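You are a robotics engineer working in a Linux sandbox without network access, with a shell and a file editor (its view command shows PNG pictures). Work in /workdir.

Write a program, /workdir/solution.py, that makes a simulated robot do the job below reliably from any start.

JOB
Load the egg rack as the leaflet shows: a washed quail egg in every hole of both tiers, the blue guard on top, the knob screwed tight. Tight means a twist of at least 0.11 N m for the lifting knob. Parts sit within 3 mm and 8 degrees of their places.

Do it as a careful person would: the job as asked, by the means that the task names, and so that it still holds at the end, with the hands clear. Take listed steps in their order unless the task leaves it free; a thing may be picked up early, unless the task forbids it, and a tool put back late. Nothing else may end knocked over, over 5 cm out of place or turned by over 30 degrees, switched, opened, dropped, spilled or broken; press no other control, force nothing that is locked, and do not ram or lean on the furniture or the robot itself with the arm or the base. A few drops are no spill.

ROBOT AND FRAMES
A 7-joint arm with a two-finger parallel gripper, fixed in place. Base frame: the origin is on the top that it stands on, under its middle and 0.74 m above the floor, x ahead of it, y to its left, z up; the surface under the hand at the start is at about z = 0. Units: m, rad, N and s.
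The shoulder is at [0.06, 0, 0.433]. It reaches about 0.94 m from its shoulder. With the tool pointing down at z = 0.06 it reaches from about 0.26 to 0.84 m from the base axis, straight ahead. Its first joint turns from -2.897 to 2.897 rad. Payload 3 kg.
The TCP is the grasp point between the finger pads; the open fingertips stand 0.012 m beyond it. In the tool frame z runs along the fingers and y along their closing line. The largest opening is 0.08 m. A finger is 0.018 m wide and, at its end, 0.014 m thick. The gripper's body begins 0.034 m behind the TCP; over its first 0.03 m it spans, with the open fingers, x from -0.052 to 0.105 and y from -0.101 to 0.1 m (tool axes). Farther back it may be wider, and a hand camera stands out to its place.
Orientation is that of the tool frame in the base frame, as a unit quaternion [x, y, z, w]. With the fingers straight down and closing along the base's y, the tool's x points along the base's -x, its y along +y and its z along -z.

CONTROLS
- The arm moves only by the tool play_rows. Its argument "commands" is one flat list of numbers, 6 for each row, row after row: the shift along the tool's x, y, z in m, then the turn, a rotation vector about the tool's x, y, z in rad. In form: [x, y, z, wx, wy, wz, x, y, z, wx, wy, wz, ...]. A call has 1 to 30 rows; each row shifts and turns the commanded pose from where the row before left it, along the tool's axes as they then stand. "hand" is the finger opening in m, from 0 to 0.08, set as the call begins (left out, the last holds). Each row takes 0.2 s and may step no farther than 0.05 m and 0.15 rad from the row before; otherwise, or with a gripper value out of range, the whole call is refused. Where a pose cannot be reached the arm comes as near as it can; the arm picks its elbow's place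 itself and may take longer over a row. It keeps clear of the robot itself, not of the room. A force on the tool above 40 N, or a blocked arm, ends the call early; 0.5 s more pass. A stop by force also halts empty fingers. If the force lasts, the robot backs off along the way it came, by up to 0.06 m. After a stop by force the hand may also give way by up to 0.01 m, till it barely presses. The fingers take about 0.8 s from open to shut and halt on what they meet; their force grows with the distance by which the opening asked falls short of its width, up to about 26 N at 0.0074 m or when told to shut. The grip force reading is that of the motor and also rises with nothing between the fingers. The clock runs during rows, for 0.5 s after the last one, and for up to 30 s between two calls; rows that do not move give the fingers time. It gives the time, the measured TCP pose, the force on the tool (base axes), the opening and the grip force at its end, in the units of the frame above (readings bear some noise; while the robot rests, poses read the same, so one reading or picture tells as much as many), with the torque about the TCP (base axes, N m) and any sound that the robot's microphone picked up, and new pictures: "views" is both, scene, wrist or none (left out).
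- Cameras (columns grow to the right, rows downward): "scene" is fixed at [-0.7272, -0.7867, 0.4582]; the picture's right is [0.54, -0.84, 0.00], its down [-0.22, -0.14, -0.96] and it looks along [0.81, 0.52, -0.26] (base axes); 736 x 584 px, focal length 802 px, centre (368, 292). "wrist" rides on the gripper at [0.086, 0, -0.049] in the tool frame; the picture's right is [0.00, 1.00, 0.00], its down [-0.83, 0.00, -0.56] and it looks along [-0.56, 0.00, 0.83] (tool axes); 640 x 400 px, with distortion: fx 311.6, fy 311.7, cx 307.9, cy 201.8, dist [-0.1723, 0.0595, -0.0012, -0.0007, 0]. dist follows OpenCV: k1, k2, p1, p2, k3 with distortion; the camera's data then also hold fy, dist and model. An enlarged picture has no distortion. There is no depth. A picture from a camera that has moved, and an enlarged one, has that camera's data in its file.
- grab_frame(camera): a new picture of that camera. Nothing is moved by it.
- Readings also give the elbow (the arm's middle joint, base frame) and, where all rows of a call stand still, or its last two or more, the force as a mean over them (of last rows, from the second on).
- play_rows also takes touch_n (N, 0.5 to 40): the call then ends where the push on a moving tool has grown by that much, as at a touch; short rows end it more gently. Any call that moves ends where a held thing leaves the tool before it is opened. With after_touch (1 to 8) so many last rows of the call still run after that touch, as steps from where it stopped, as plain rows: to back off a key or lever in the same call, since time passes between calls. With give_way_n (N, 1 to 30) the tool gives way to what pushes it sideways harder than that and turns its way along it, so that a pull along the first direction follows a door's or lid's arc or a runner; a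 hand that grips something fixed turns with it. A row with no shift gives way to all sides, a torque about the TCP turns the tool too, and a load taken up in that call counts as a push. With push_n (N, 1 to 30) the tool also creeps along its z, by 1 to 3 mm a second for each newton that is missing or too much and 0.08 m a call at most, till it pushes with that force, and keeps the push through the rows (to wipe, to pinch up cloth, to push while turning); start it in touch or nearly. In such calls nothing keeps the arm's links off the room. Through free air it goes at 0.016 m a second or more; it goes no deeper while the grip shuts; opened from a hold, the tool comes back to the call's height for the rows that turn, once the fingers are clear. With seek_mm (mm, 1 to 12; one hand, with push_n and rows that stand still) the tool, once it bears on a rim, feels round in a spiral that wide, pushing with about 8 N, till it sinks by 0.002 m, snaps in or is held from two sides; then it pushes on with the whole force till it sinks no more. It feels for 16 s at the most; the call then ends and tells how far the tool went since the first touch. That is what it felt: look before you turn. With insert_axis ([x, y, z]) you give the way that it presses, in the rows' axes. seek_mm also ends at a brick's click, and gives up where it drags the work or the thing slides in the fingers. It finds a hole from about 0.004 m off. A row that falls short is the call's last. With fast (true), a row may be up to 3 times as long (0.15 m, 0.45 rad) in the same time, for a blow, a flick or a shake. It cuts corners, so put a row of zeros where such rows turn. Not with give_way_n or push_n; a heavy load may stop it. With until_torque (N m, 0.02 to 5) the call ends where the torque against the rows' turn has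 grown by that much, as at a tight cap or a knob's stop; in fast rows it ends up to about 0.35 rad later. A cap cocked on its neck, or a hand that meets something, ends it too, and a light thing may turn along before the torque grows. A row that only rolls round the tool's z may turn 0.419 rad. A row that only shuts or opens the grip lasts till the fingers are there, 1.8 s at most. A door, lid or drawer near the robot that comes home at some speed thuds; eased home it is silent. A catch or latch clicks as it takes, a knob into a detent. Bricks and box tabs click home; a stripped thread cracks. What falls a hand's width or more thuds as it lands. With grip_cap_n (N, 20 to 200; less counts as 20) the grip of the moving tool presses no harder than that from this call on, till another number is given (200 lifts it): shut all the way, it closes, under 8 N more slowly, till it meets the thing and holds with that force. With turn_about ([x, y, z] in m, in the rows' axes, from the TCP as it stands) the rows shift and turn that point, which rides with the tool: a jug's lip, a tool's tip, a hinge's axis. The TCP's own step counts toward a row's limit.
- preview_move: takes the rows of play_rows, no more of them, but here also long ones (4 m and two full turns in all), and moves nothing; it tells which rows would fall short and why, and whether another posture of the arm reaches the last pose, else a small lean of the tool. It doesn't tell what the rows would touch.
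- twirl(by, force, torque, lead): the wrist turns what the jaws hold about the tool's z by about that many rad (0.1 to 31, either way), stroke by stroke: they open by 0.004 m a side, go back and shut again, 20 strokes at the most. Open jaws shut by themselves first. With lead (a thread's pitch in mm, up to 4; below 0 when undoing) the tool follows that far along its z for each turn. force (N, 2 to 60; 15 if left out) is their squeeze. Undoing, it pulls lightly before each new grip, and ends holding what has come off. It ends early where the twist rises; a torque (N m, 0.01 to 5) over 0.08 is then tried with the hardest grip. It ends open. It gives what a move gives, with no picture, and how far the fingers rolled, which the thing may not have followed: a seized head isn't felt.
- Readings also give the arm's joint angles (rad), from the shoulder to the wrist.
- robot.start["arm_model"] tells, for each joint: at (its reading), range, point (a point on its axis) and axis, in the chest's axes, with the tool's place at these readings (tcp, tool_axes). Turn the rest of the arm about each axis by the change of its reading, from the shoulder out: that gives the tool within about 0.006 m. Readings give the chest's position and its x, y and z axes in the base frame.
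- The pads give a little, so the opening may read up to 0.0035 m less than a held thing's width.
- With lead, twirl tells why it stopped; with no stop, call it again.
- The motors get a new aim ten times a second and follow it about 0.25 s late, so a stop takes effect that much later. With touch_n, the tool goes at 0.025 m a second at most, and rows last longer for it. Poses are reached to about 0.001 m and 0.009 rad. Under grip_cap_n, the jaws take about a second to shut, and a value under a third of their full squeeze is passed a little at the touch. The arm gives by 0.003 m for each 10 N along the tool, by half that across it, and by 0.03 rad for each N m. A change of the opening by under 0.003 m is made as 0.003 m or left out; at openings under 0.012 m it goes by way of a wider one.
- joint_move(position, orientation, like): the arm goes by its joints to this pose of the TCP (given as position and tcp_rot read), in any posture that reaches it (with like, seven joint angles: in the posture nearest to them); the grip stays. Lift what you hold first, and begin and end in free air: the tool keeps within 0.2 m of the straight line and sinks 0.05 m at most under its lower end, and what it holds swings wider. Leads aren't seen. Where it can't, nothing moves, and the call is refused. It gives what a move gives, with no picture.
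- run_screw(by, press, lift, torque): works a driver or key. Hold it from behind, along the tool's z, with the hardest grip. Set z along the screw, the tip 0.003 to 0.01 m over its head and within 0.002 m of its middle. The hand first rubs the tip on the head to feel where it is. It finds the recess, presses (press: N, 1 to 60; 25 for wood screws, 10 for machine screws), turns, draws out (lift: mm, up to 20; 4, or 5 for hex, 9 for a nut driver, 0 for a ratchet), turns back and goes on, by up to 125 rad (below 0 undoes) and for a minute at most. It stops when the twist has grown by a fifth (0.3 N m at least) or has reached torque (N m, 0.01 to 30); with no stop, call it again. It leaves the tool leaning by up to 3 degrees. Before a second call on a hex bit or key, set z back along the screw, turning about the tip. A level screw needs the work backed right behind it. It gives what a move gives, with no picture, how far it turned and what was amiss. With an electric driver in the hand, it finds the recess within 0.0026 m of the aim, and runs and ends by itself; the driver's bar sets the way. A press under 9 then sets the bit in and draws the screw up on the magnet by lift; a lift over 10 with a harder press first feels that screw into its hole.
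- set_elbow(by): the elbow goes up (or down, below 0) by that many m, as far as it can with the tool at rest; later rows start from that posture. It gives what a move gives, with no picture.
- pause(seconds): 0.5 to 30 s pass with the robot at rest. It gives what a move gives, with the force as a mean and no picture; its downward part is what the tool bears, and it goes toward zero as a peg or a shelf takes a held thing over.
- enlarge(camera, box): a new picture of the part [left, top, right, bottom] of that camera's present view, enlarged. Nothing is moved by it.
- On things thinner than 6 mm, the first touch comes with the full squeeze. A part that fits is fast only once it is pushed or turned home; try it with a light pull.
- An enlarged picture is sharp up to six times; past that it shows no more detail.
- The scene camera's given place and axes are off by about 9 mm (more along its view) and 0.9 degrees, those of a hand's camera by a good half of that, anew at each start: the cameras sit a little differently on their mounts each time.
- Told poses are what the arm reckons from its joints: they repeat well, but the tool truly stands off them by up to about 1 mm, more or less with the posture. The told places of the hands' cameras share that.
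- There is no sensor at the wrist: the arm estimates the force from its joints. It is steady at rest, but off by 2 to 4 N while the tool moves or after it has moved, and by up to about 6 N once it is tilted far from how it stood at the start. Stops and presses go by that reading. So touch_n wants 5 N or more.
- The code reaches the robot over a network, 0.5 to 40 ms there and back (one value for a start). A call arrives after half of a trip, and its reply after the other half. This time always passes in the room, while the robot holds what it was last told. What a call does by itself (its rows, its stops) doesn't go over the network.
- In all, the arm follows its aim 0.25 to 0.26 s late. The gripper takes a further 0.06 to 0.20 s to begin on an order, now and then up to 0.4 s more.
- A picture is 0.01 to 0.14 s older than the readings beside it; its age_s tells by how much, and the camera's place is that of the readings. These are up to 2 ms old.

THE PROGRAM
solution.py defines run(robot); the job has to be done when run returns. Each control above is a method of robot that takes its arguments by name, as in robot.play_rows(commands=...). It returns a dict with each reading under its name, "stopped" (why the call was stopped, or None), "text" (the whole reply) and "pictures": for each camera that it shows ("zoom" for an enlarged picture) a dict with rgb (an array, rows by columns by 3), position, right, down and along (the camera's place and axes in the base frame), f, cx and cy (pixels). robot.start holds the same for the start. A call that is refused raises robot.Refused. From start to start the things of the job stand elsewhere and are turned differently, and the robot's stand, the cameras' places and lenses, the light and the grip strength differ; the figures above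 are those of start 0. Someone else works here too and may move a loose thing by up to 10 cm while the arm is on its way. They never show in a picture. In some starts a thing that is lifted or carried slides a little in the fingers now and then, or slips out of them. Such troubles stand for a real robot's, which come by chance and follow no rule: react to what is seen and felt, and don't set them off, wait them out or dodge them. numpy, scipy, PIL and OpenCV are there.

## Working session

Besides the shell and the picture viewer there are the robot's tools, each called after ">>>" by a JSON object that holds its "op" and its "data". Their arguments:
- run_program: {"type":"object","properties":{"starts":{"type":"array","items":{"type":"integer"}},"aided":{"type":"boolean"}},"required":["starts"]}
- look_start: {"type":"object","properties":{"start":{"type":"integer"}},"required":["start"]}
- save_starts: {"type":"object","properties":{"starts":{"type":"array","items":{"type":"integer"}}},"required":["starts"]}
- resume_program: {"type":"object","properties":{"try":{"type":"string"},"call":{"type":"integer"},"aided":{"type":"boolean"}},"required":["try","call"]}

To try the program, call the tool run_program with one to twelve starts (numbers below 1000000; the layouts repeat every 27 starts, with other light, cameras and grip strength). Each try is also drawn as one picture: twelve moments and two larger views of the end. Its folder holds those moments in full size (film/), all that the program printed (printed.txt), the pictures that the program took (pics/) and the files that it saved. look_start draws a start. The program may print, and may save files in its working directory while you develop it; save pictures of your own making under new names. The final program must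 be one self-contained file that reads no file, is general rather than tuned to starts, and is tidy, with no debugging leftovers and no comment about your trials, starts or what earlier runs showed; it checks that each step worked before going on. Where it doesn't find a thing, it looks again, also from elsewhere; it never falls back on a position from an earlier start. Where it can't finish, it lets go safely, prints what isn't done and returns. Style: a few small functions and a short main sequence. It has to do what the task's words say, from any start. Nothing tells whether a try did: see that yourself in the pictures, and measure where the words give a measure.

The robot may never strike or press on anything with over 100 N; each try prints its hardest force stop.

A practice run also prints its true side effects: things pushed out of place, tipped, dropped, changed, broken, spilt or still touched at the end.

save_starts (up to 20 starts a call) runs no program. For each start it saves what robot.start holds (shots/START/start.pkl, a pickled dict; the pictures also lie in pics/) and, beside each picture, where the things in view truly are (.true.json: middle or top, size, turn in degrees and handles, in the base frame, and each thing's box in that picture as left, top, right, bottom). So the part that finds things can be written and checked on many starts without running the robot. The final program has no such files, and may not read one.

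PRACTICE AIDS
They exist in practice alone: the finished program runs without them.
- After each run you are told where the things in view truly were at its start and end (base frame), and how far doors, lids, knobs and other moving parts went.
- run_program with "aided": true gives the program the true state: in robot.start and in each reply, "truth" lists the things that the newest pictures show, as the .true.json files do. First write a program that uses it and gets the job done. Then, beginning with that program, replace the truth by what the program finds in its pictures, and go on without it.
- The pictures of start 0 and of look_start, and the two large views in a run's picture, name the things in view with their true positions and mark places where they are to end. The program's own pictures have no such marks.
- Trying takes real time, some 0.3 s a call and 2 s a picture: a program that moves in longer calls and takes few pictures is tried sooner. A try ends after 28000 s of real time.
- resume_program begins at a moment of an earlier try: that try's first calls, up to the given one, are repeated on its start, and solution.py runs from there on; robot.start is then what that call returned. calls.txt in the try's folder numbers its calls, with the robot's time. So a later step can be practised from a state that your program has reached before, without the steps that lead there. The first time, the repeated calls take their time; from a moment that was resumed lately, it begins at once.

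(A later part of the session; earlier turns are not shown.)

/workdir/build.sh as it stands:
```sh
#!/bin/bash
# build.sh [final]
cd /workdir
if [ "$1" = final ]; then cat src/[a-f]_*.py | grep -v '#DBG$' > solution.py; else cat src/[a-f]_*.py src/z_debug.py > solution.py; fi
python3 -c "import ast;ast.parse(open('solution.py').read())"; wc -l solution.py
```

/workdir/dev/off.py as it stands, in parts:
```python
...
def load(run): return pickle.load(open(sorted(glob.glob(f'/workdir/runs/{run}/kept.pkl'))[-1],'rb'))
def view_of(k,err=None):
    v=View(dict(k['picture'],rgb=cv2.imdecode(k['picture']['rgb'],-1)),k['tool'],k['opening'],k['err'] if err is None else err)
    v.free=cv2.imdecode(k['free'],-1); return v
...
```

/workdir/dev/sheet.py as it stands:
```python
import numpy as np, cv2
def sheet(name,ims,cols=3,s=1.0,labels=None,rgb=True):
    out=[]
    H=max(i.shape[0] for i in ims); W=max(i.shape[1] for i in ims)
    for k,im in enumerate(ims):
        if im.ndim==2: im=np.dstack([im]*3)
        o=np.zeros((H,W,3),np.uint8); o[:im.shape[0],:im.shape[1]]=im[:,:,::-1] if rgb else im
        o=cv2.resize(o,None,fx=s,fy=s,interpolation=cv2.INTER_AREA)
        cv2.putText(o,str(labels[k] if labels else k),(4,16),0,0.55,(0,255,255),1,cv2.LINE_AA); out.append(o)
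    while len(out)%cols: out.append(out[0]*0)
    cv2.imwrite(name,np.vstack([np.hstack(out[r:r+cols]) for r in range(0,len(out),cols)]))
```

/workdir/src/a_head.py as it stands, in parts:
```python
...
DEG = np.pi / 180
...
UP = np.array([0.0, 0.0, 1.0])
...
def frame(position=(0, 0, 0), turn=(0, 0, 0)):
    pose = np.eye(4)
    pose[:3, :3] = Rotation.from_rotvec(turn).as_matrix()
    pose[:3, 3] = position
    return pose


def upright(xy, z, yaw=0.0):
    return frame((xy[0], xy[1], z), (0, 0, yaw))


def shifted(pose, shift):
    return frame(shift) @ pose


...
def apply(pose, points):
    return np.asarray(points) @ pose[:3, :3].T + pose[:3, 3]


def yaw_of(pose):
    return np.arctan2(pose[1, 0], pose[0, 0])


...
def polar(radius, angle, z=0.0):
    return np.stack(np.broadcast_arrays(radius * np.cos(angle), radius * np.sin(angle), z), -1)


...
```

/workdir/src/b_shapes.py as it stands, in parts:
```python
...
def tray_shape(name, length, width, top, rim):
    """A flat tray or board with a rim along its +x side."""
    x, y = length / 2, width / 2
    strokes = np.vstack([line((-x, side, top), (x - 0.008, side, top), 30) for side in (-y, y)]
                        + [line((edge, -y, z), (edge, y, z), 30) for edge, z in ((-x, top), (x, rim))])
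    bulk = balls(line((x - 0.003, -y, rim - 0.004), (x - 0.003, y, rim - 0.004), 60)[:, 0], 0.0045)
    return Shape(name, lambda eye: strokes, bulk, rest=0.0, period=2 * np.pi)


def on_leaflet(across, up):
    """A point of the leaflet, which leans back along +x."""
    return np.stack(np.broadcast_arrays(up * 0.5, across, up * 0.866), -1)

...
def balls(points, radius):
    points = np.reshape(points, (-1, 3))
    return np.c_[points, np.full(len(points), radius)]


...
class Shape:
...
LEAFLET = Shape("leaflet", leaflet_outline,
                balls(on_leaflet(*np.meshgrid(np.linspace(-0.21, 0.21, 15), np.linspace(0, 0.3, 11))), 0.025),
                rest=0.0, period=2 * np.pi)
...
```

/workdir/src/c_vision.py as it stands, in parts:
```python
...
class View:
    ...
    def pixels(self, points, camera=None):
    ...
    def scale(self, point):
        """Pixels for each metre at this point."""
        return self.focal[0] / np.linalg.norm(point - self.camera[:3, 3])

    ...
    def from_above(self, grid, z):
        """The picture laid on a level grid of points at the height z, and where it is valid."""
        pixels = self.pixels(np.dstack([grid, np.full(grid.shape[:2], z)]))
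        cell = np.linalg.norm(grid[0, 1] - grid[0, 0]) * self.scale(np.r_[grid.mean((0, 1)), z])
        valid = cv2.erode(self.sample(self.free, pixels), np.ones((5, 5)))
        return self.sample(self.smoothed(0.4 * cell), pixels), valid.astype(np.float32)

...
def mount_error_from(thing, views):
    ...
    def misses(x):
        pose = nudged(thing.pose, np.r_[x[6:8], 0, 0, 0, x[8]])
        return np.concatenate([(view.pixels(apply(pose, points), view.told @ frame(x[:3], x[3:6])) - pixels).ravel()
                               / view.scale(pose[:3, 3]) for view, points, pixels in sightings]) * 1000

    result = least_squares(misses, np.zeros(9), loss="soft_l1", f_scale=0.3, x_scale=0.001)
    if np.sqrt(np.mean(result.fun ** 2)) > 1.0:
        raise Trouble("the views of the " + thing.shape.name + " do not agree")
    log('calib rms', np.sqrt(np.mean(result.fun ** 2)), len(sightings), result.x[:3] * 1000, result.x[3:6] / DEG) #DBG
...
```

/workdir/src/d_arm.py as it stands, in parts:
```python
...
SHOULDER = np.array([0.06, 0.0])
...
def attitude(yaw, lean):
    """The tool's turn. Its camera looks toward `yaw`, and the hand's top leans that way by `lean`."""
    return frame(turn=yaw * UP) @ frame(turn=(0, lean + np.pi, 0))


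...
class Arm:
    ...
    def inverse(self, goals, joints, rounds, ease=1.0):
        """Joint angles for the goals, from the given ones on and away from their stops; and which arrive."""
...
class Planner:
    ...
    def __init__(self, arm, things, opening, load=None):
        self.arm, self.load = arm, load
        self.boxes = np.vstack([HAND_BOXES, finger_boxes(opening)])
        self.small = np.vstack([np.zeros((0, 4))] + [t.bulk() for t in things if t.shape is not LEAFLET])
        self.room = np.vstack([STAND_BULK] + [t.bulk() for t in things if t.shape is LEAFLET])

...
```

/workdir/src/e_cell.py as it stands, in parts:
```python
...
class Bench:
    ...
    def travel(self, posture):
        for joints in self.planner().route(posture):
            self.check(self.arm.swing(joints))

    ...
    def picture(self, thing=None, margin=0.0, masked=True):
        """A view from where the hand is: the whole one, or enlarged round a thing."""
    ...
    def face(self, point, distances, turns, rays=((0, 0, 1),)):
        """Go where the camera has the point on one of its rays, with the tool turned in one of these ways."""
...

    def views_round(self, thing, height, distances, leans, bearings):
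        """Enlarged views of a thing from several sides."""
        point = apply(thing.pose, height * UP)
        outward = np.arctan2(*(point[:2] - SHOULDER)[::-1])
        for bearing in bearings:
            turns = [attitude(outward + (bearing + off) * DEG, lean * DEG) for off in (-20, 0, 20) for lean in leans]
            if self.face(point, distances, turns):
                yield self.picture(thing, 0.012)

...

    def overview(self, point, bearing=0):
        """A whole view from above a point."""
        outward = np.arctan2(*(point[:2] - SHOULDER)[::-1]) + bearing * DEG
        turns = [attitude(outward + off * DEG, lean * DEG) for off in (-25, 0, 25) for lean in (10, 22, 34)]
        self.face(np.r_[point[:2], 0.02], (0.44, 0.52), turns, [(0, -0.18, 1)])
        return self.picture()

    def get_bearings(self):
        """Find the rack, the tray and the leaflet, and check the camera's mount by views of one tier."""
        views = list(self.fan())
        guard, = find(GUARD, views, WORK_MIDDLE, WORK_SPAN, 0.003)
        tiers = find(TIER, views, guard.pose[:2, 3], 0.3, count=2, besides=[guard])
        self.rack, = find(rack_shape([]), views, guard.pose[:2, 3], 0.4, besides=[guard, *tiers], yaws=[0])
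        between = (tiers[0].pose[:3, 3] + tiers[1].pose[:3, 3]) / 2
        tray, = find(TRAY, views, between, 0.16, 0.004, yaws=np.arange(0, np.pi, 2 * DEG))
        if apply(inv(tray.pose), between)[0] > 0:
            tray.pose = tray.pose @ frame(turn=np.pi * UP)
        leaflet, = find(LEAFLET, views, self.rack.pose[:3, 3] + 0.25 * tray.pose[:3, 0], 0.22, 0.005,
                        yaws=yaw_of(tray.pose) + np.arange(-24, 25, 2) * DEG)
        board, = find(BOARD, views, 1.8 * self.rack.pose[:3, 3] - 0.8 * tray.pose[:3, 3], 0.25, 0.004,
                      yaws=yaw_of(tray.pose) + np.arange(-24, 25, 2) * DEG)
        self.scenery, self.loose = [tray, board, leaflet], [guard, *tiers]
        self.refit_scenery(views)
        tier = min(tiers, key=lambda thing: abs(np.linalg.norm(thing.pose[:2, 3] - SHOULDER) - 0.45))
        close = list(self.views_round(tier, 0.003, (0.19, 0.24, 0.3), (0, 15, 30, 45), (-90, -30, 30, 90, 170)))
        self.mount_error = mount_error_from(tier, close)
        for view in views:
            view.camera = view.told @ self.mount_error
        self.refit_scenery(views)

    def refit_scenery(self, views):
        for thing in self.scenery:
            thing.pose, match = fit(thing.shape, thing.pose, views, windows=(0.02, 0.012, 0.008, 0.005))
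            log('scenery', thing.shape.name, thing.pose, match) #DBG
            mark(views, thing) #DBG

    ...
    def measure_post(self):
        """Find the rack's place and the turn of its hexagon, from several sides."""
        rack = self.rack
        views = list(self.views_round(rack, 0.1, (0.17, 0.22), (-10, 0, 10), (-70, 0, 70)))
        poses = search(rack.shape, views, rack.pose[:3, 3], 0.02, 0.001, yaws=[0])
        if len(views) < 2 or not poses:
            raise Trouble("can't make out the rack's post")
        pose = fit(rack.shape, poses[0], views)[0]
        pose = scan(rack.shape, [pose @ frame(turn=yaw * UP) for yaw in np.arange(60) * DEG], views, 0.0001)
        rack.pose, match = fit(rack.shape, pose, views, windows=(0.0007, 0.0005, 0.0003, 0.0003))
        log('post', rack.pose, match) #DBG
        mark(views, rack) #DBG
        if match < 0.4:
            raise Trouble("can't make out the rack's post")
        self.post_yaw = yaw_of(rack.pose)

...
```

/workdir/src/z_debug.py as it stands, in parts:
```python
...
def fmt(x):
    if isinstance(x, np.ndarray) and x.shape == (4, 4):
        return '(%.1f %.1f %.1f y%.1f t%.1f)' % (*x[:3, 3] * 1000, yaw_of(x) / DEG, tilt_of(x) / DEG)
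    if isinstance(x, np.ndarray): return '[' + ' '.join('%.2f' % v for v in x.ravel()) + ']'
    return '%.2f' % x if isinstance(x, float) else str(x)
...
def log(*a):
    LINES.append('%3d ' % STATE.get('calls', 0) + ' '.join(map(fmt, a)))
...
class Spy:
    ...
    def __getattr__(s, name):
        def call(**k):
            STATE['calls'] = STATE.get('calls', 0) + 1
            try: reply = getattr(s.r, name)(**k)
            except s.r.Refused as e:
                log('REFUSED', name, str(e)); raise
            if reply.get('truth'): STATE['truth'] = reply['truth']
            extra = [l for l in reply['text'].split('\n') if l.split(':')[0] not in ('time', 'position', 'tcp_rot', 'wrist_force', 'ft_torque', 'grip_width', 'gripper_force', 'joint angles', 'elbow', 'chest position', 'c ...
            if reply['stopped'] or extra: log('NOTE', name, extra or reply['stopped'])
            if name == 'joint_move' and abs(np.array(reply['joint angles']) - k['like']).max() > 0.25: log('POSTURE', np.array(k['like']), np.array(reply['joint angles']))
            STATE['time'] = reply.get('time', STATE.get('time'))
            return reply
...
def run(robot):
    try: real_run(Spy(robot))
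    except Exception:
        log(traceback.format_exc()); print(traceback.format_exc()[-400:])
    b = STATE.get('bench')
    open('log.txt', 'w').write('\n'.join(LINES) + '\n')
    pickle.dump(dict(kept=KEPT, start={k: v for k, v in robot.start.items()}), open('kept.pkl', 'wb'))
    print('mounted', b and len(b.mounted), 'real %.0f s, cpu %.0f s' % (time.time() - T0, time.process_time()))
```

>>> {"op": "run_program", "data": {"starts": [18,20,3], "aided": true}}

```text
start 18: the program ran to its end; ended at 54 s after 37 calls; force stops 1, the hardest at 40 N; side effects: none; picture: runs/008_start18/film.png
truly, at the start (base frame, m): egg rack foot middle [0.391, 0.221, 0.067], turned -108.0 degrees; egg tier middle [0.255, 0.033, 0.027], turned -94.0 degrees; washed quail egg middle [0.212, 0.534, 0.03], turned -90.0 degrees; washed quail egg middle [0.213, 0.482, 0.03], turned 0.0 degrees; washed quail egg middle [0.213, 0.43, 0.03], turned 90.0 degrees; washed quail egg middle [0.214, 0.378, 0.03], turned -180.0 degrees; washed quail egg middle [0.264, 0.535, 0.03], turned -90.0 degrees; washed quail egg middle [0.265, 0.483, 0.03], turned 0.0 degrees; egg tier middle [0.243, -0.126, 0.027], turned -94.0 degrees; washed quail egg middle [0.265, 0.431, 0.03], turned 90.0 degrees; washed quail egg middle [0.266, 0.379, 0.03], turned -180.0 degrees; washed quail egg middle [0.316, 0.535, 0.03], turned -90.0 degrees; washed quail egg middle [0.317, 0.483, 0.03], turned 0.0 degrees; washed quail egg middle [0.317, 0.431, 0.03], turned 90.0 degrees; washed quail egg middle [0.318, 0.379, 0.03], turned -180.0 degrees; orange spacer middle [0.342, -0.104, 0.018], turned -87.0 degrees
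truly, at the end (base frame, m): egg rack foot middle [0.391, 0.221, 0.067], turned -108.0 degrees; egg tier middle [0.255, 0.033, 0.027], turned -94.0 degrees; washed quail egg middle [0.212, 0.534, 0.03], turned -90.0 degrees; washed quail egg middle [0.213, 0.482, 0.03], turned 0.0 degrees; washed quail egg middle [0.213, 0.43, 0.03], turned 90.0 degrees; washed quail egg middle [0.214, 0.378, 0.03], turned -180.0 degrees; washed quail egg middle [0.264, 0.535, 0.03], turned -90.0 degrees; washed quail egg middle [0.265, 0.483, 0.03], turned 0.0 degrees; egg tier middle [0.243, -0.126, 0.027], turned -94.0 degrees; washed quail egg middle [0.265, 0.431, 0.03], turned 90.0 degrees; washed quail egg middle [0.266, 0.379, 0.03], turned -180.0 degrees; washed quail egg middle [0.316, 0.535, 0.03], turned -90.0 degrees; washed quail egg middle [0.317, 0.483, 0.03], turned 0.0 degrees; washed quail egg middle [0.317, 0.431, 0.03], turned 90.0 degrees; washed quail egg middle [0.318, 0.379, 0.03], turned -180.0 degrees; orange spacer middle [0.342, -0.104, 0.018], turned -87.0 degrees
^^^^^^^^^^^^^^
  File "solution.py", line 715, in travel
    self.check(self.arm.swing(joints))
    ~~~~~~~~~~^^^^^^^^^^^^^^^^^^^^^^^^
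  File "solution.py", line 719, in check
    raise Trouble("the arm was stopped: " + stopped)
<run_path>.Trouble: the arm was stopped: the force on the tool passed its limit at 40 N (the readings are from after the stop); the commanded pose is now the measured one

mounted 0 real 39 s, cpu 16 s

start 20: the program ran to its end; ended at 54 s after 36 calls; force stops 0; side effects: none; picture: runs/008_start20/film.png
truly, at the start (base frame, m): egg rack foot middle [0.312, 0.129, 0.067], turned -99.0 degrees; egg tier middle [0.227, -0.08, 0.027], turned -85.0 degrees; washed quail egg middle [0.214, 0.428, 0.03], turned -90.0 degrees; washed quail egg middle [0.214, 0.376, 0.03], turned 0.0 degrees; washed quail egg middle [0.214, 0.324, 0.03], turned 90.0 degrees; washed quail egg middle [0.214, 0.272, 0.03], turned 180.0 degrees; washed quail egg middle [0.266, 0.428, 0.03], turned -90.0 degrees; washed quail egg middle [0.266, 0.376, 0.03], turned 0.0 degrees; egg tier middle [0.241, -0.239, 0.027], turned -85.0 degrees; washed quail egg middle [0.266, 0.324, 0.03], turned 90.0 degrees; washed quail egg middle [0.266, 0.272, 0.03], turned 180.0 degrees; washed quail egg middle [0.318, 0.428, 0.03], turned -90.0 degrees; washed quail egg middle [0.318, 0.376, 0.03], turned 0.0 degrees; washed quail egg middle [0.318, 0.324, 0.03], turned 90.0 degrees; washed quail egg middle [0.318, 0.272, 0.03], turned 180.0 degrees; orange spacer middle [0.393, -0.169, 0.018], turned -86.0 degrees
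truly, at the end (base frame, m): egg rack foot middle [0.312, 0.129, 0.067], turned -99.0 degrees; egg tier middle [0.227, -0.08, 0.027], turned -85.0 degrees; washed quail egg middle [0.214, 0.428, 0.03], turned -90.0 degrees; washed quail egg middle [0.214, 0.376, 0.03], turned 0.0 degrees; washed quail egg middle [0.214, 0.324, 0.03], turned 90.0 degrees; washed quail egg middle [0.214, 0.272, 0.03], turned 180.0 degrees; washed quail egg middle [0.266, 0.428, 0.03], turned -90.0 degrees; washed quail egg middle [0.266, 0.376, 0.03], turned 0.0 degrees; egg tier middle [0.241, -0.239, 0.027], turned -85.0 degrees; washed quail egg middle [0.266, 0.324, 0.03], turned 90.0 degrees; washed quail egg middle [0.266, 0.272, 0.03], turned 180.0 degrees; washed quail egg middle [0.318, 0.428, 0.03], turned -90.0 degrees; washed quail egg middle [0.318, 0.376, 0.03], turned 0.0 degrees; washed quail egg middle [0.318, 0.324, 0.03], turned 90.0 degrees; washed quail egg middle [0.318, 0.272, 0.03], turned 180.0 degrees; orange spacer middle [0.393, -0.169, 0.018], turned -86.0 degrees
argmin()])
    ~~~~~~~~~~~^^^^^^^^^^^^^^^^^^^^^^^^^^
  File "solution.py", line 715, in travel
    self.check(self.arm.swing(joints))
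    ~~~~~~~~~~^^^^^^^^^^^^^^^^^^^^^^^^
  File "solution.py", line 719, in check
    raise Trouble("the arm was stopped: " + stopped)
<run_path>.Trouble: the arm was stopped: the arm was blocked (hand on something outside); the commanded pose is now the measured one

mounted 0 real 33 s, cpu 15 s

start 3: the program ran to its end; ended at 154 s after 118 calls; force stops 0; side effects: er egg3 is still touched; picture: runs/008_start3/film.png
truly, at the start (base frame, m): egg rack foot middle [0.463, 0.278, 0.067], turned -88.0 degrees; egg tier middle [0.641, 0.237, 0.027], turned 2.0 degrees; washed quail egg middle [0.165, 0.215, 0.03], turned 0.0 degrees; washed quail egg middle [0.217, 0.215, 0.03], turned 90.0 degrees; washed quail egg middle [0.268, 0.216, 0.03], turned -180.0 degrees; washed quail egg middle [0.321, 0.216, 0.03], turned -90.0 degrees; washed quail egg middle [0.165, 0.267, 0.03], turned 0.0 degrees; washed quail egg middle [0.216, 0.267, 0.03], turned 90.0 degrees; egg tier middle [0.801, 0.243, 0.027], turned 2.0 degrees; washed quail egg middle [0.268, 0.268, 0.03], turned 180.0 degrees; washed quail egg middle [0.32, 0.268, 0.03], turned -90.0 degrees; washed quail egg middle [0.164, 0.319, 0.03], turned 0.0 degrees; washed quail egg middle [0.216, 0.319, 0.03], turned 90.0 degrees; washed quail egg middle [0.268, 0.32, 0.03], turned 180.0 degrees; washed quail egg middle [0.32, 0.32, 0.03], turned -90.0 degrees; orange spacer middle [0.733, 0.377, 0.018], turned 102.0 degrees
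truly, at the end (base frame, m): egg rack foot middle [0.463, 0.278, 0.067], turned -88.0 degrees; egg tier middle [0.463, 0.278, 0.041], turned 101.0 degrees; washed quail egg middle [0.164, 0.215, 0.03], turned 0.0 degrees; washed quail egg middle [0.216, 0.215, 0.03], turned 90.0 degrees; washed quail egg middle [0.268, 0.215, 0.03], turned 180.0 degrees; washed quail egg middle [0.45, 0.326, 0.161], turned 0.0 degrees; washed quail egg middle [0.164, 0.267, 0.03], turned 0.0 degrees; washed quail egg middle [0.216, 0.267, 0.03], turned 90.0 degrees; egg tier middle [0.801, 0.243, 0.027], turned 2.0 degrees; washed quail egg middle [0.268, 0.267, 0.03], turned 180.0 degrees; washed quail egg middle [0.32, 0.267, 0.03], turned -90.0 degrees; washed quail egg middle [0.164, 0.319, 0.03], turned 0.0 degrees; washed quail egg middle [0.216, 0.319, 0.03], turned 90.0 degrees; washed quail egg middle [0.268, 0.319, 0.03], turned 180.0 degrees; washed quail egg middle [0.32, 0.319, 0.03], turned -90.0 degrees; orange spacer middle [0.733, 0.377, 0.018], turned 102.0 degrees
~^^^^^^^^^^^^^^^^^^^
  File "solution.py", line 1045, in fill_tier
    put_on(bench, EGG, polar(HOLE_CIRCLE, hole * SIXTH, level + EGG_IN_TIER), (0, 10, 20, 30, 45))
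    ~~~~~~^^^^^^^^^^^^^^^^^^^^^^^^^^^^^^^^^^^^^^^^^^^^^^^^^^^^^^^^^^^^^^^^^^^^^^^^^^^^^^^^^^^^^^^^
  File "solution.py", line 1038, in put_on
    raise Trouble("the " + shape.name + " is not on")
<run_path>.Trouble: the egg is not on

mounted 1 real 93 s, cpu 22 s
```

```bash
cd /workdir && for s in 18 20; do sed '/Traceback/,$d' runs/008_start$s/log.txt | cut -c1-200; tail -6 runs/008_start$s/calls.txt | cut -c1-400; done; sed '/Traceback/,$d' runs/008_start3/log.txt | grep -v 'search\|stock' | cut -c1-200; python3 - <<'E'
import cv2,glob,numpy as np
ims=[cv2.imread(f'/workdir/runs/008_start{s}/film.png')[600:] for s in (18,20)]
cv2.imwrite('/workdir/v/a.png',np.vstack(ims))
E
```

```text
 16   search guard 0.67 (383.0 29.0 10.0 y25.0 t0.0)
 16   search tier 0.89 (237.0 -129.0 10.0 y25.0 t0.0)
 16   search tier 0.84 (249.0 33.0 10.0 y25.0 t0.0)
 16   search rack 0.67 (383.5 223.5 0.0 y0.0 t0.0)
 16   search tray 0.58 (325.3 -53.7 0.0 y178.0 t0.0)
 16   search leaflet 0.49 (520.3 156.8 0.0 y-4.0 t0.0)
 16   search egg board 0.79 (264.1 455.3 0.0 y2.0 t0.0)
 16 scenery tray (307.6 -52.7 0.0 y-4.2 t0.0) 0.63 pic 0,1,2,3,4
 16 scenery egg board (261.9 456.5 0.0 y0.8 t0.0) 0.63 pic 0,1,2,3,4
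 16 scenery leaflet (518.8 158.3 0.0 y-4.6 t0.0) 0.49 pic 0,1,2,3,4
 32   search tier 0.61 (240.0 -125.0 10.0 y25.0 t0.0)
 32   search tier 0.56 (241.0 -128.0 10.0 y25.0 t0.0)
 32   search tier 0.55 (242.0 -128.0 10.0 y25.0 t0.0)
 32   search tier 0.56 (244.0 -127.0 10.0 y25.0 t0.0)
 32   search tier 0.52 (242.0 -125.0 10.0 y25.0 t0.0)
 32 calib rms 0.10 5 [2.67 -1.28 6.35] [-0.38 -0.27 0.34]
 32 scenery tray (311.1 -50.0 0.0 y-4.4 t0.0) 0.80 pic 0,1,2,3,4
 32 scenery egg board (267.0 457.4 0.0 y0.5 t0.0) 0.93 pic 0,1,2,3,4
 32 scenery leaflet (518.2 157.7 0.0 y-4.3 t0.0) 0.65 pic 0,1,2,3,4
 37 NOTE joint_move ['the wrist leant on something, up to 36 N', 'hardest press of base, trunk or arm so far: 33 N', 'stops so far: 1, the hardest at 40 N', 'stopped: the force on the tool passed its 
32 45.5 s enlarge
33 49.0 s joint_move
34 51.1 s joint_move
35 52.1 s pause
36 52.1 s grab_frame
37 53.8 s joint_move
 16   search guard 0.69 (356.0 -73.0 10.0 y35.0 t0.0)
 16   search tier 0.91 (236.0 -245.0 10.0 y35.0 t0.0)
 16   search tier 0.83 (222.0 -83.0 10.0 y35.0 t0.0)
 16   search rack 0.52 (308.5 121.5 0.0 y0.0 t0.0)
 16   search tray 0.71 (295.3 -157.7 0.0 y6.0 t0.0)
 16   search leaflet 0.53 (529.1 104.6 0.0 y6.0 t0.0)
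 16   search egg board 0.80 (269.1 342.9 0.0 y0.0 t0.0)
 16 scenery tray (294.3 -159.3 0.0 y5.3 t0.0) 0.65 pic 0,1,2,3,4
 16 scenery egg board (268.9 343.8 0.0 y-0.3 t0.0) 0.59 pic 0,1,2,3,4
 16 scenery leaflet (529.5 111.8 0.0 y5.1 t0.0) 0.60 pic 0,1,2,3,4
 31   search tier 0.87 (237.0 -239.0 10.0 y35.0 t0.0)
 31   search tier 0.86 (238.0 -242.0 10.0 y35.0 t0.0)
 31   search tier 0.88 (239.0 -243.0 10.0 y35.0 t0.0)
 31   search tier 0.91 (243.0 -243.0 10.0 y35.0 t0.0)
 31   search tier 0.86 (244.0 -238.0 10.0 y35.0 t0.0)
 31 calib rms 0.13 5 [2.69 -2.20 1.71] [-0.26 0.26 0.29]
 31 scenery tray (296.8 -154.1 0.0 y5.4 t0.0) 0.81 pic 0,1,2,3,4
 31 scenery egg board (269.0 348.8 0.0 y-0.2 t0.0) 0.94 pic 0,1,2,3,4
 31 scenery leaflet (525.0 112.2 0.0 y4.9 t0.0) 0.62 pic 0,1,2,3,4
 36 NOTE joint_move ['the wrist leant on something, up to 25 N', 'stops so far: 1', 'stopped: the arm was blocked (hand on something outside); the commanded pose is now the measured one']
31 45.3 s enlarge
32 48.7 s joint_move
33 50.7 s joint_move
34 51.7 s pause
35 51.8 s grab_frame
36 54.0 s joint_move
 17 scenery tray (715.8 305.7 0.0 y92.3 t0.0) 0.71 pic 0,1,2,3,4
 17 scenery egg board (241.1 269.6 0.0 y90.2 t0.0) 0.80 pic 0,1,2,3,4
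 17 scenery leaflet (497.3 500.9 0.0 y97.7 t0.0) 0.55 pic 0,1,2,3,4
 32 calib rms 0.14 5 [-10.67 3.03 -1.56] [0.03 2.82 -4.15]
 32 scenery tray (707.0 305.6 0.0 y92.5 t0.0) 0.50 pic 0,1,2,3,4
 32 scenery egg board (233.2 269.8 0.0 y95.1 t0.0) 0.58 pic 0,1,2,3,4
 32 scenery leaflet (484.6 499.9 0.0 y92.9 t0.0) 0.51 pic 0,1,2,3,4
 47 post (463.6 277.1 0.0 y-21.9 t0.0) 0.63 pic 12,13,14
 47 grasp tier 1.74 1.46 (643.0 235.6 10.0 y5.0 t0.0) yaw 300.00 lean 45.00 [0.04 1.03 0.11 1.38 0.62 1.23 0.71]
 50 sight tier (642.9 237.3 10.0 y6.5 t0.0) match 0.64 moved 1.68 pic 15
 53   at grasp [0.56 0.34 -0.45] [1.80 0.50 -1.10]
 54   gripped 20.30 [1.60 0.30 -0.30]
 57 held tier shift [1.20 0.60 -2.02] turn [0.90 0.12 -2.02] match 0.61 width 20.30 pic 16
 57 place 1.61 [0.61 0.69 -0.00 1.75 -0.02 1.49 -0.00]
 60 sight rack (462.9 279.5 0.0 y-21.9 t0.0) match 0.49 moved 2.49 pic 17
 65 held tier shift [-1.00 -0.63 2.52] turn [-0.63 -0.49 0.00] match 0.72 width 20.30 pic 18
 68   lowered [-0.06 -0.83 0.11] [0.30 -4.60 3.10] False
 71 grasp egg 2.14 1.88 (319.5 226.1 13.0 y0.0 t0.0) yaw 320.00 lean 30.00 [-0.42 0.54 0.75 2.66 0.22 0.37 0.79]
 76 sight egg (321.2 214.0 13.0 y0.0 t0.0) match 0.86 moved 12.26 pic 19
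 79   at grasp [0.37 -0.63 -0.09] [1.60 0.40 -0.60]
 80   gripped 25.20 [1.00 0.40 -0.70]
 83 held egg shift [-0.19 -1.32 -0.26] turn [-0.00 -0.00 0.00] match 0.80 width 25.20 pic 20
 83 place 0.76 [0.69 0.63 -0.00 1.89 -0.00 1.15 -0.01]
 88 sight rack (464.4 280.9 0.0 y-19.9 t0.0) match 0.49 moved 2.02 pic 21
 90 held egg shift [0.03 -1.53 0.04] turn [0.00 -0.00 -0.00] match 0.80 width 25.20 pic 22
 93 NOTE play_rows ["stopped in row 3: the force on the tool changed by as much as was asked; the commanded pose now lies on the row's line, as far along as the tool got"]
 93   lowered [0.80 0.10 3.61] [2.60 -0.90 -0.20] True
 93 TROUBLE the egg does not go down
 96 place 0.71 [0.70 0.63 -0.00 1.89 -0.00 1.15 -0.00]
 99 sight rack (464.5 280.9 0.0 y-18.1 t0.0) match 0.62 moved 0.11 pic 24
101 held egg shift [0.27 -0.07 0.38] turn [0.00 0.00 0.00] match 0.85 width 25.20 pic 25
104 NOTE play_rows ["stopped in row 3: the force on the tool changed by as much as was asked; the commanded pose now lies on the row's line, as far along as the tool got"]
104   lowered [1.58 0.04 3.22] [0.60 -2.10 0.70] True
104 TROUBLE the egg does not go down
107 place 0.66 [0.73 0.63 -0.01 1.90 -0.08 1.14 -0.10]
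110 sight rack (463.8 281.5 0.0 y-16.4 t0.0) match 0.51 moved 0.94 pic 27
112 held egg shift [0.07 -0.18 0.10] turn [0.00 -0.00 -0.00] match 0.85 width 25.20 pic 28
115 NOTE play_rows ["stopped in row 2: the force on the tool changed by as much as was asked; the commanded pose now lies on the row's line, as far along as the tool got"]
115   lowered [0.82 -0.73 4.17] [2.50 -1.20 1.20] True
115 TROUBLE the egg does not go down
```

View /workdir/v/a.png

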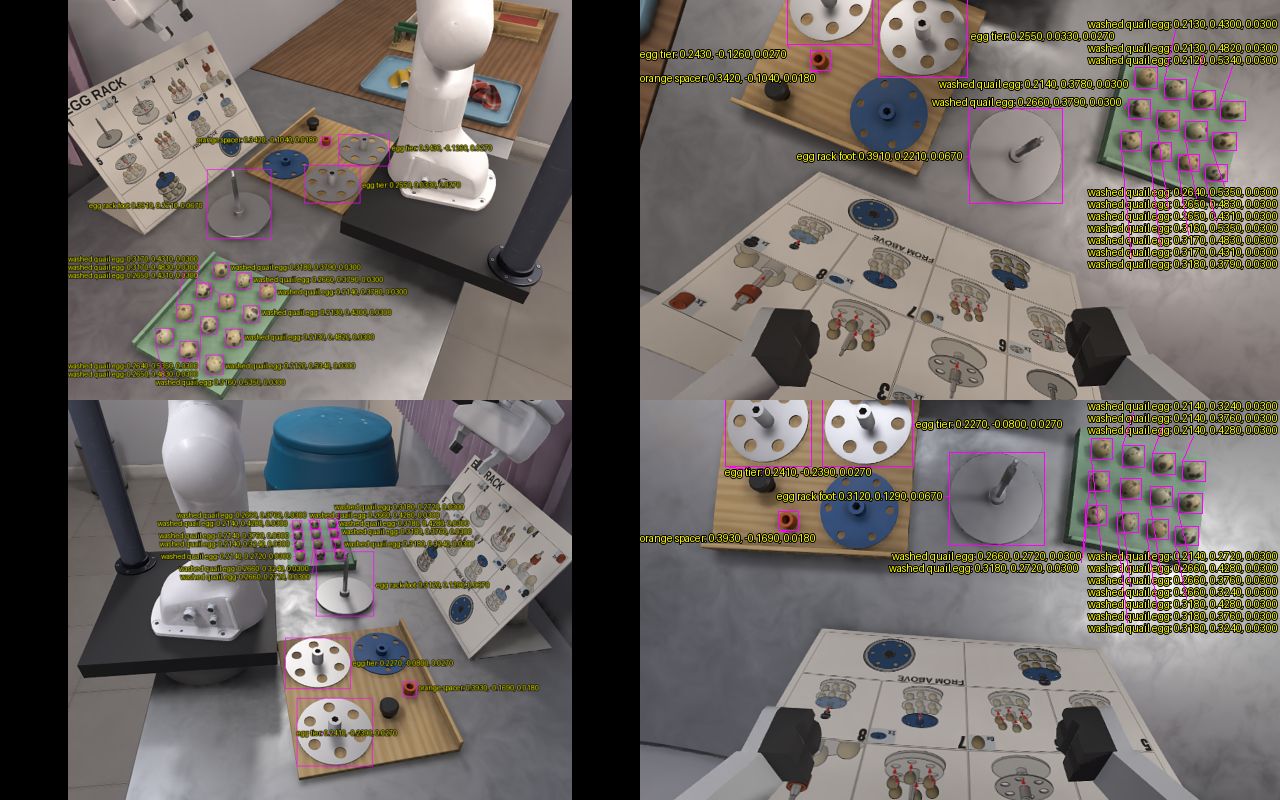

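```bash
cd /workdir && cat > /tmp/t6.py <<'E'
exec(open('/workdir/dev/off.py').read())
ims=[]
for s in (18,20,3):
    K=load(f'008_start{s}')['kept']
    L=[p for n,p in K[0]['marks'] if n=='leaflet'][0]; B=[p for n,p in K[0]['marks'] if n=='egg board'][0]
    F=upright(L[:2,3],0,yaw_of(B))
    gx,gy=np.meshgrid(np.arange(-0.6,0.45,0.0025),np.arange(-0.8,0.8,0.0025))
    g=apply(F,np.dstack([gx,gy,0*gx]))[...,:2]
    acc=0;w=1e-6
    for k in K[:5]:
        v=view_of(k); im,ok=v.from_above(g,0); ok=ok*cv2.distanceTransform(ok.astype(np.uint8),cv2.DIST_L2,3)**3; acc=acc+im*ok[...,None]; w=w+ok[...,None]
    im=(acc/w).astype(np.uint8)
    for k in range(0,640,40): im[k,::4]=255; im[::4,k%420]=255 if k<420 else im[::4,k%420]
    im[:,240]=(255,0,0)
    ims.append(im)
    for k in K[5:10]: print(s,fmt(k['tool']))
sheet('v/a.png',ims,3,1)
E
python3 /tmp/t6.py
```

```text
18 (216.1 -198.2 151.9 y74.0 t45.0)
18 (280.4 -175.0 103.1 y134.2 t45.1)
18 (293.2 -157.5 102.9 y153.9 t45.0)
18 (289.8 -94.5 103.3 y-146.3 t45.1)
18 (253.9 -136.6 121.7 y-26.2 t0.2)
20 (201.9 -297.3 104.1 y56.2 t45.2)
20 (252.7 -277.2 117.0 y115.6 t29.9)
20 (262.9 -269.8 117.3 y135.8 t29.9)
20 (295.4 -227.2 104.1 y-164.6 t44.8)
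20 (237.2 -265.5 121.5 y-84.4 t0.3)
3 (623.7 253.7 121.8 y132.4 t0.1)
3 (618.4 248.0 120.9 y152.3 t0.2)
3 (618.4 225.5 121.7 y-147.8 t0.3)
3 (637.9 214.8 121.3 y-88.1 t0.1)
3 (659.7 233.4 121.6 y-7.9 t0.2)
```

View /workdir/v/a.png

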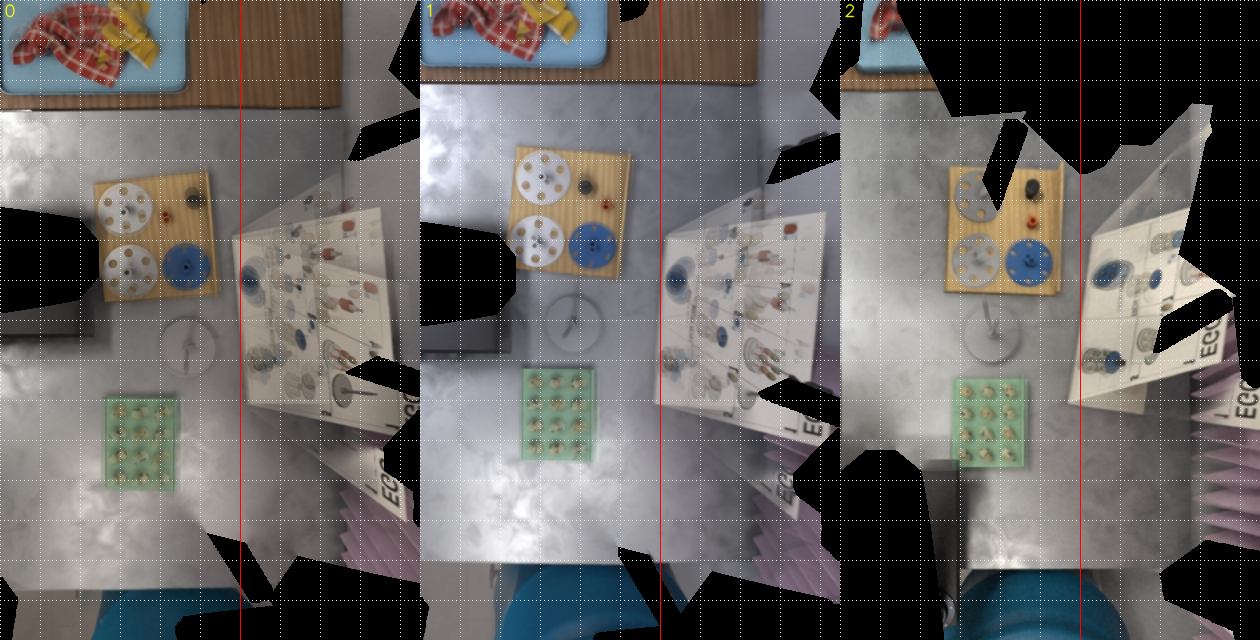

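```bash
cd /workdir && python3 - <<'E'
p='src/b_shapes.py'; s=open(p).read()
s=s.replace('''                rest=0.0, period=2 * np.pi)


@dataclass(eq=False)
class Thing''','''                rest=0.0, period=2 * np.pi)
WALL = Shape("wall", None, balls((20.15, 0, 0.3), 20.0))        # behind the leaflet, as one huge ball


@dataclass(eq=False)
class Thing''')
open(p,'w').write(s)
p='src/d_arm.py'; s=open(p).read()
s=s.replace("if t.shape is not LEAFLET])","if t.shape not in (LEAFLET, WALL)])").replace("if t.shape is LEAFLET])","if t.shape in (LEAFLET, WALL)])")
open(p,'w').write(s)
p='src/c_vision.py'; s=open(p).read()
s=s.replace('''        return np.concatenate([(view.pixels(apply(pose, points), view.told @ frame(x[:3], x[3:6])) - pixels).ravel()
                               / view.scale(pose[:3, 3]) for view, points, pixels in sightings]) * 1000

    result = least_squares(misses, np.zeros(9), loss="soft_l1", f_scale=0.3, x_scale=0.001)
    if np.sqrt(np.mean(result.fun ** 2)) > 1.0:''','''        return np.concatenate([(view.pixels(apply(pose, points), view.told @ frame(x[:3], x[3:6])) - pixels).ravel()
                               / view.scale(pose[:3, 3]) for view, points, pixels in sightings]
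                              + [0.4 * x[:3], 0.2 * x[3:6]]) * 1000

    result = least_squares(misses, np.zeros(9), x_scale=0.001)
    if np.sqrt(np.mean(result.fun ** 2)) > 0.7:''')
open(p,'w').write(s)
p='src/e_cell.py'; s=open(p).read()
old=s[s.index("    def views_round("):s.index("    def overview(")]
new='''    def views_round(self, thing, height, stations):
        """Enlarged views of a thing, each from about one station: bearing, lean (degrees) and distance."""
        point = apply(thing.pose, height * UP)
        outward = np.arctan2(*(point[:2] - SHOULDER)[::-1])
        for bearing, lean, distance in stations:
            turns = [attitude(outward + (bearing + off) * DEG, (lean + more) * DEG)
                     for off in (-25, 0, 25) for more in (-8, 8)]
            if self.face(point, (distance, distance + 0.05, distance + 0.1), turns):
                yield self.picture(thing, 0.012)

    def fan(self):
        """Views of the whole top, from high above."""
        for azimuth in np.array([80, 40, 0, -40, -80]) * DEG * (1 if self.arm.pose[1, 3] > 0 else -1):
            goal = shifted(attitude(azimuth, 15 * DEG), polar(0.33, azimuth, 0.5) + np.r_[SHOULDER, 0])
            self.travel(self.arm.inverse(goal[None], np.array([[azimuth, 0, 0, 2.2, 0, 1.2, 0]]), 20)[0][0])
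            yield self.picture()

'''
s=s.replace(old,new)
s=s.replace("for lean in (10, 22, 34)]","for lean in (8, 20)]")
s=s.replace('''        close = list(self.views_round(tier, 0.003, (0.19, 0.24, 0.3), (0, 15, 30, 45), (-90, -30, 30, 90, 170)))
''','''        close = list(self.views_round(tier, 0.003, ((-90, 40, 0.17), (-40, 0, 0.25), (0, 40, 0.28),
                                                    (40, 0, 0.18), (90, 40, 0.19), (170, 5, 0.19))))
''')
s=s.replace("self.views_round(rack, 0.1, (0.17, 0.22), (-10, 0, 10), (-70, 0, 70))","self.views_round(rack, 0.1, [(bearing, 0, 0.17) for bearing in (-70, 0, 70)])")
s=s.replace('''        for thing in self.scenery:
            thing.pose, match''','''        for thing in self.scenery[:3]:
            thing.pose, match''')
s=s.replace('''        self.scenery, self.loose = [tray, board, leaflet], [guard, *tiers]''','''        wall = Thing(WALL, upright(leaflet.pose[:2, 3], 0.0, yaw_of(board.pose)))
        self.scenery, self.loose = [tray, board, leaflet, wall], [guard, *tiers]''')
open(p,'w').write(s)
p='src/z_debug.py'; s=open(p).read()
s=s.replace("log(traceback.format_exc()); print(traceback.format_exc()[-400:])","log(traceback.format_exc()); print(traceback.format_exc()[-120:])")
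s=s.replace("log('NOTE', name, extra or reply['stopped'])","log('NOTE', name, str(extra or reply['stopped']).replace('the force on the tool changed by as much as was asked', 'touch').split('; the commanded')[0], np.array(reply.get('position', [0])) * 1000)")
open(p,'w').write(s)
E
./build.sh
```

```text
1113 solution.py
```

>>> {"op": "run_program", "data": {"starts": [20,3], "aided": true}}

```text
start 20: the program ran to its end; ended at 560 s after 458 calls; force stops 0; side effects: er guard is still touched; picture: runs/009_start20/film.png
truly, at the start (base frame, m): egg rack foot middle [0.312, 0.129, 0.067], turned -99.0 degrees; egg tier middle [0.227, -0.08, 0.027], turned -85.0 degrees; washed quail egg middle [0.214, 0.428, 0.03], turned -90.0 degrees; washed quail egg middle [0.214, 0.376, 0.03], turned 0.0 degrees; washed quail egg middle [0.214, 0.324, 0.03], turned 90.0 degrees; washed quail egg middle [0.214, 0.272, 0.03], turned 180.0 degrees; washed quail egg middle [0.266, 0.428, 0.03], turned -90.0 degrees; washed quail egg middle [0.266, 0.376, 0.03], turned 0.0 degrees; egg tier middle [0.241, -0.239, 0.027], turned -85.0 degrees; washed quail egg middle [0.266, 0.324, 0.03], turned 90.0 degrees; washed quail egg middle [0.266, 0.272, 0.03], turned 180.0 degrees; washed quail egg middle [0.318, 0.428, 0.03], turned -90.0 degrees; washed quail egg middle [0.318, 0.376, 0.03], turned 0.0 degrees; washed quail egg middle [0.318, 0.324, 0.03], turned 90.0 degrees; washed quail egg middle [0.318, 0.272, 0.03], turned 180.0 degrees; orange spacer middle [0.393, -0.169, 0.018], turned -86.0 degrees
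truly, at the end (base frame, m): egg rack foot middle [0.312, 0.129, 0.067], turned -99.0 degrees; egg tier middle [0.312, 0.129, 0.09], turned -38.0 degrees; washed quail egg middle [0.305, 0.084, 0.036], turned -33.0 degrees; washed quail egg middle [0.347, 0.1, 0.036], turned 150.0 degrees; washed quail egg middle [0.276, 0.157, 0.085], turned -41.0 degrees; washed quail egg middle [0.318, 0.174, 0.085], turned 32.0 degrees; egg tier middle [0.312, 0.129, 0.041], turned -39.0 degrees; washed quail egg middle [0.269, 0.112, 0.036], turned -140.0 degrees; washed quail egg middle [0.269, 0.111, 0.085], turned 80.0 degrees; washed quail egg middle [0.306, 0.083, 0.085], turned -130.0 degrees; washed quail egg middle [0.348, 0.101, 0.085], turned 19.0 degrees; washed quail egg middle [0.354, 0.146, 0.085], turned 157.0 degrees; blue egg guard middle [0.365, 0.023, 0.249], turned 141.0 degrees; lifting knob middle [0.342, -0.215, 0.025], turned 152.0 degrees; tier board middle [0.298, -0.153, 0.016], turned -85.0 degrees; egg rack leaflet middle [0.62, 0.121, 0.133], turned -85.0 degrees
py", line 1043, in put_on
    raise Trouble("the " + shape.name + " is not on")
<run_path>.Trouble: the guard is not on

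mounted 15 real 305 s, cpu 51 s

start 3: the program ran to its end; ended at 558 s after 474 calls; force stops 0; side effects: none; picture: runs/009_start3/film.png
truly, at the start (base frame, m): egg rack foot middle [0.463, 0.278, 0.067], turned -88.0 degrees; egg tier middle [0.641, 0.237, 0.027], turned 2.0 degrees; washed quail egg middle [0.165, 0.215, 0.03], turned 0.0 degrees; washed quail egg middle [0.217, 0.215, 0.03], turned 90.0 degrees; washed quail egg middle [0.268, 0.216, 0.03], turned -180.0 degrees; washed quail egg middle [0.321, 0.216, 0.03], turned -90.0 degrees; washed quail egg middle [0.165, 0.267, 0.03], turned 0.0 degrees; washed quail egg middle [0.216, 0.267, 0.03], turned 90.0 degrees; egg tier middle [0.801, 0.243, 0.027], turned 2.0 degrees; washed quail egg middle [0.268, 0.268, 0.03], turned 180.0 degrees; washed quail egg middle [0.32, 0.268, 0.03], turned -90.0 degrees; washed quail egg middle [0.164, 0.319, 0.03], turned 0.0 degrees; washed quail egg middle [0.216, 0.319, 0.03], turned 90.0 degrees; washed quail egg middle [0.268, 0.32, 0.03], turned 180.0 degrees; washed quail egg middle [0.32, 0.32, 0.03], turned -90.0 degrees; orange spacer middle [0.733, 0.377, 0.018], turned 102.0 degrees
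truly, at the end (base frame, m): egg rack foot middle [0.463, 0.278, 0.067], turned -88.0 degrees; egg tier middle [0.463, 0.279, 0.041], turned 93.0 degrees; washed quail egg middle [0.501, 0.304, 0.085], turned -34.0 degrees; washed quail egg middle [0.504, 0.258, 0.036], turned 69.0 degrees; washed quail egg middle [0.424, 0.254, 0.036], turned -33.0 degrees; washed quail egg middle [0.503, 0.257, 0.085], turned -115.0 degrees; washed quail egg middle [0.421, 0.299, 0.084], turned -98.0 degrees; egg tier middle [0.462, 0.279, 0.09], turned -87.0 degrees; washed quail egg middle [0.465, 0.233, 0.036], turned 95.0 degrees; washed quail egg middle [0.422, 0.3, 0.035], turned -3.0 degrees; washed quail egg middle [0.501, 0.303, 0.036], turned -112.0 degrees; washed quail egg middle [0.424, 0.253, 0.085], turned -84.0 degrees; washed quail egg middle [0.465, 0.233, 0.085], turned 69.0 degrees; blue egg guard middle [0.463, 0.279, 0.114], turned -29.0 degrees; lifting knob middle [0.806, 0.374, 0.025], turned 32.0 degrees; green egg board middle [0.249, 0.27, 0.016], turned 0.0 degrees
.py", line 1043, in put_on
    raise Trouble("the " + shape.name + " is not on")
<run_path>.Trouble: the knob is not on

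mounted 16 real 313 s, cpu 50 s
```

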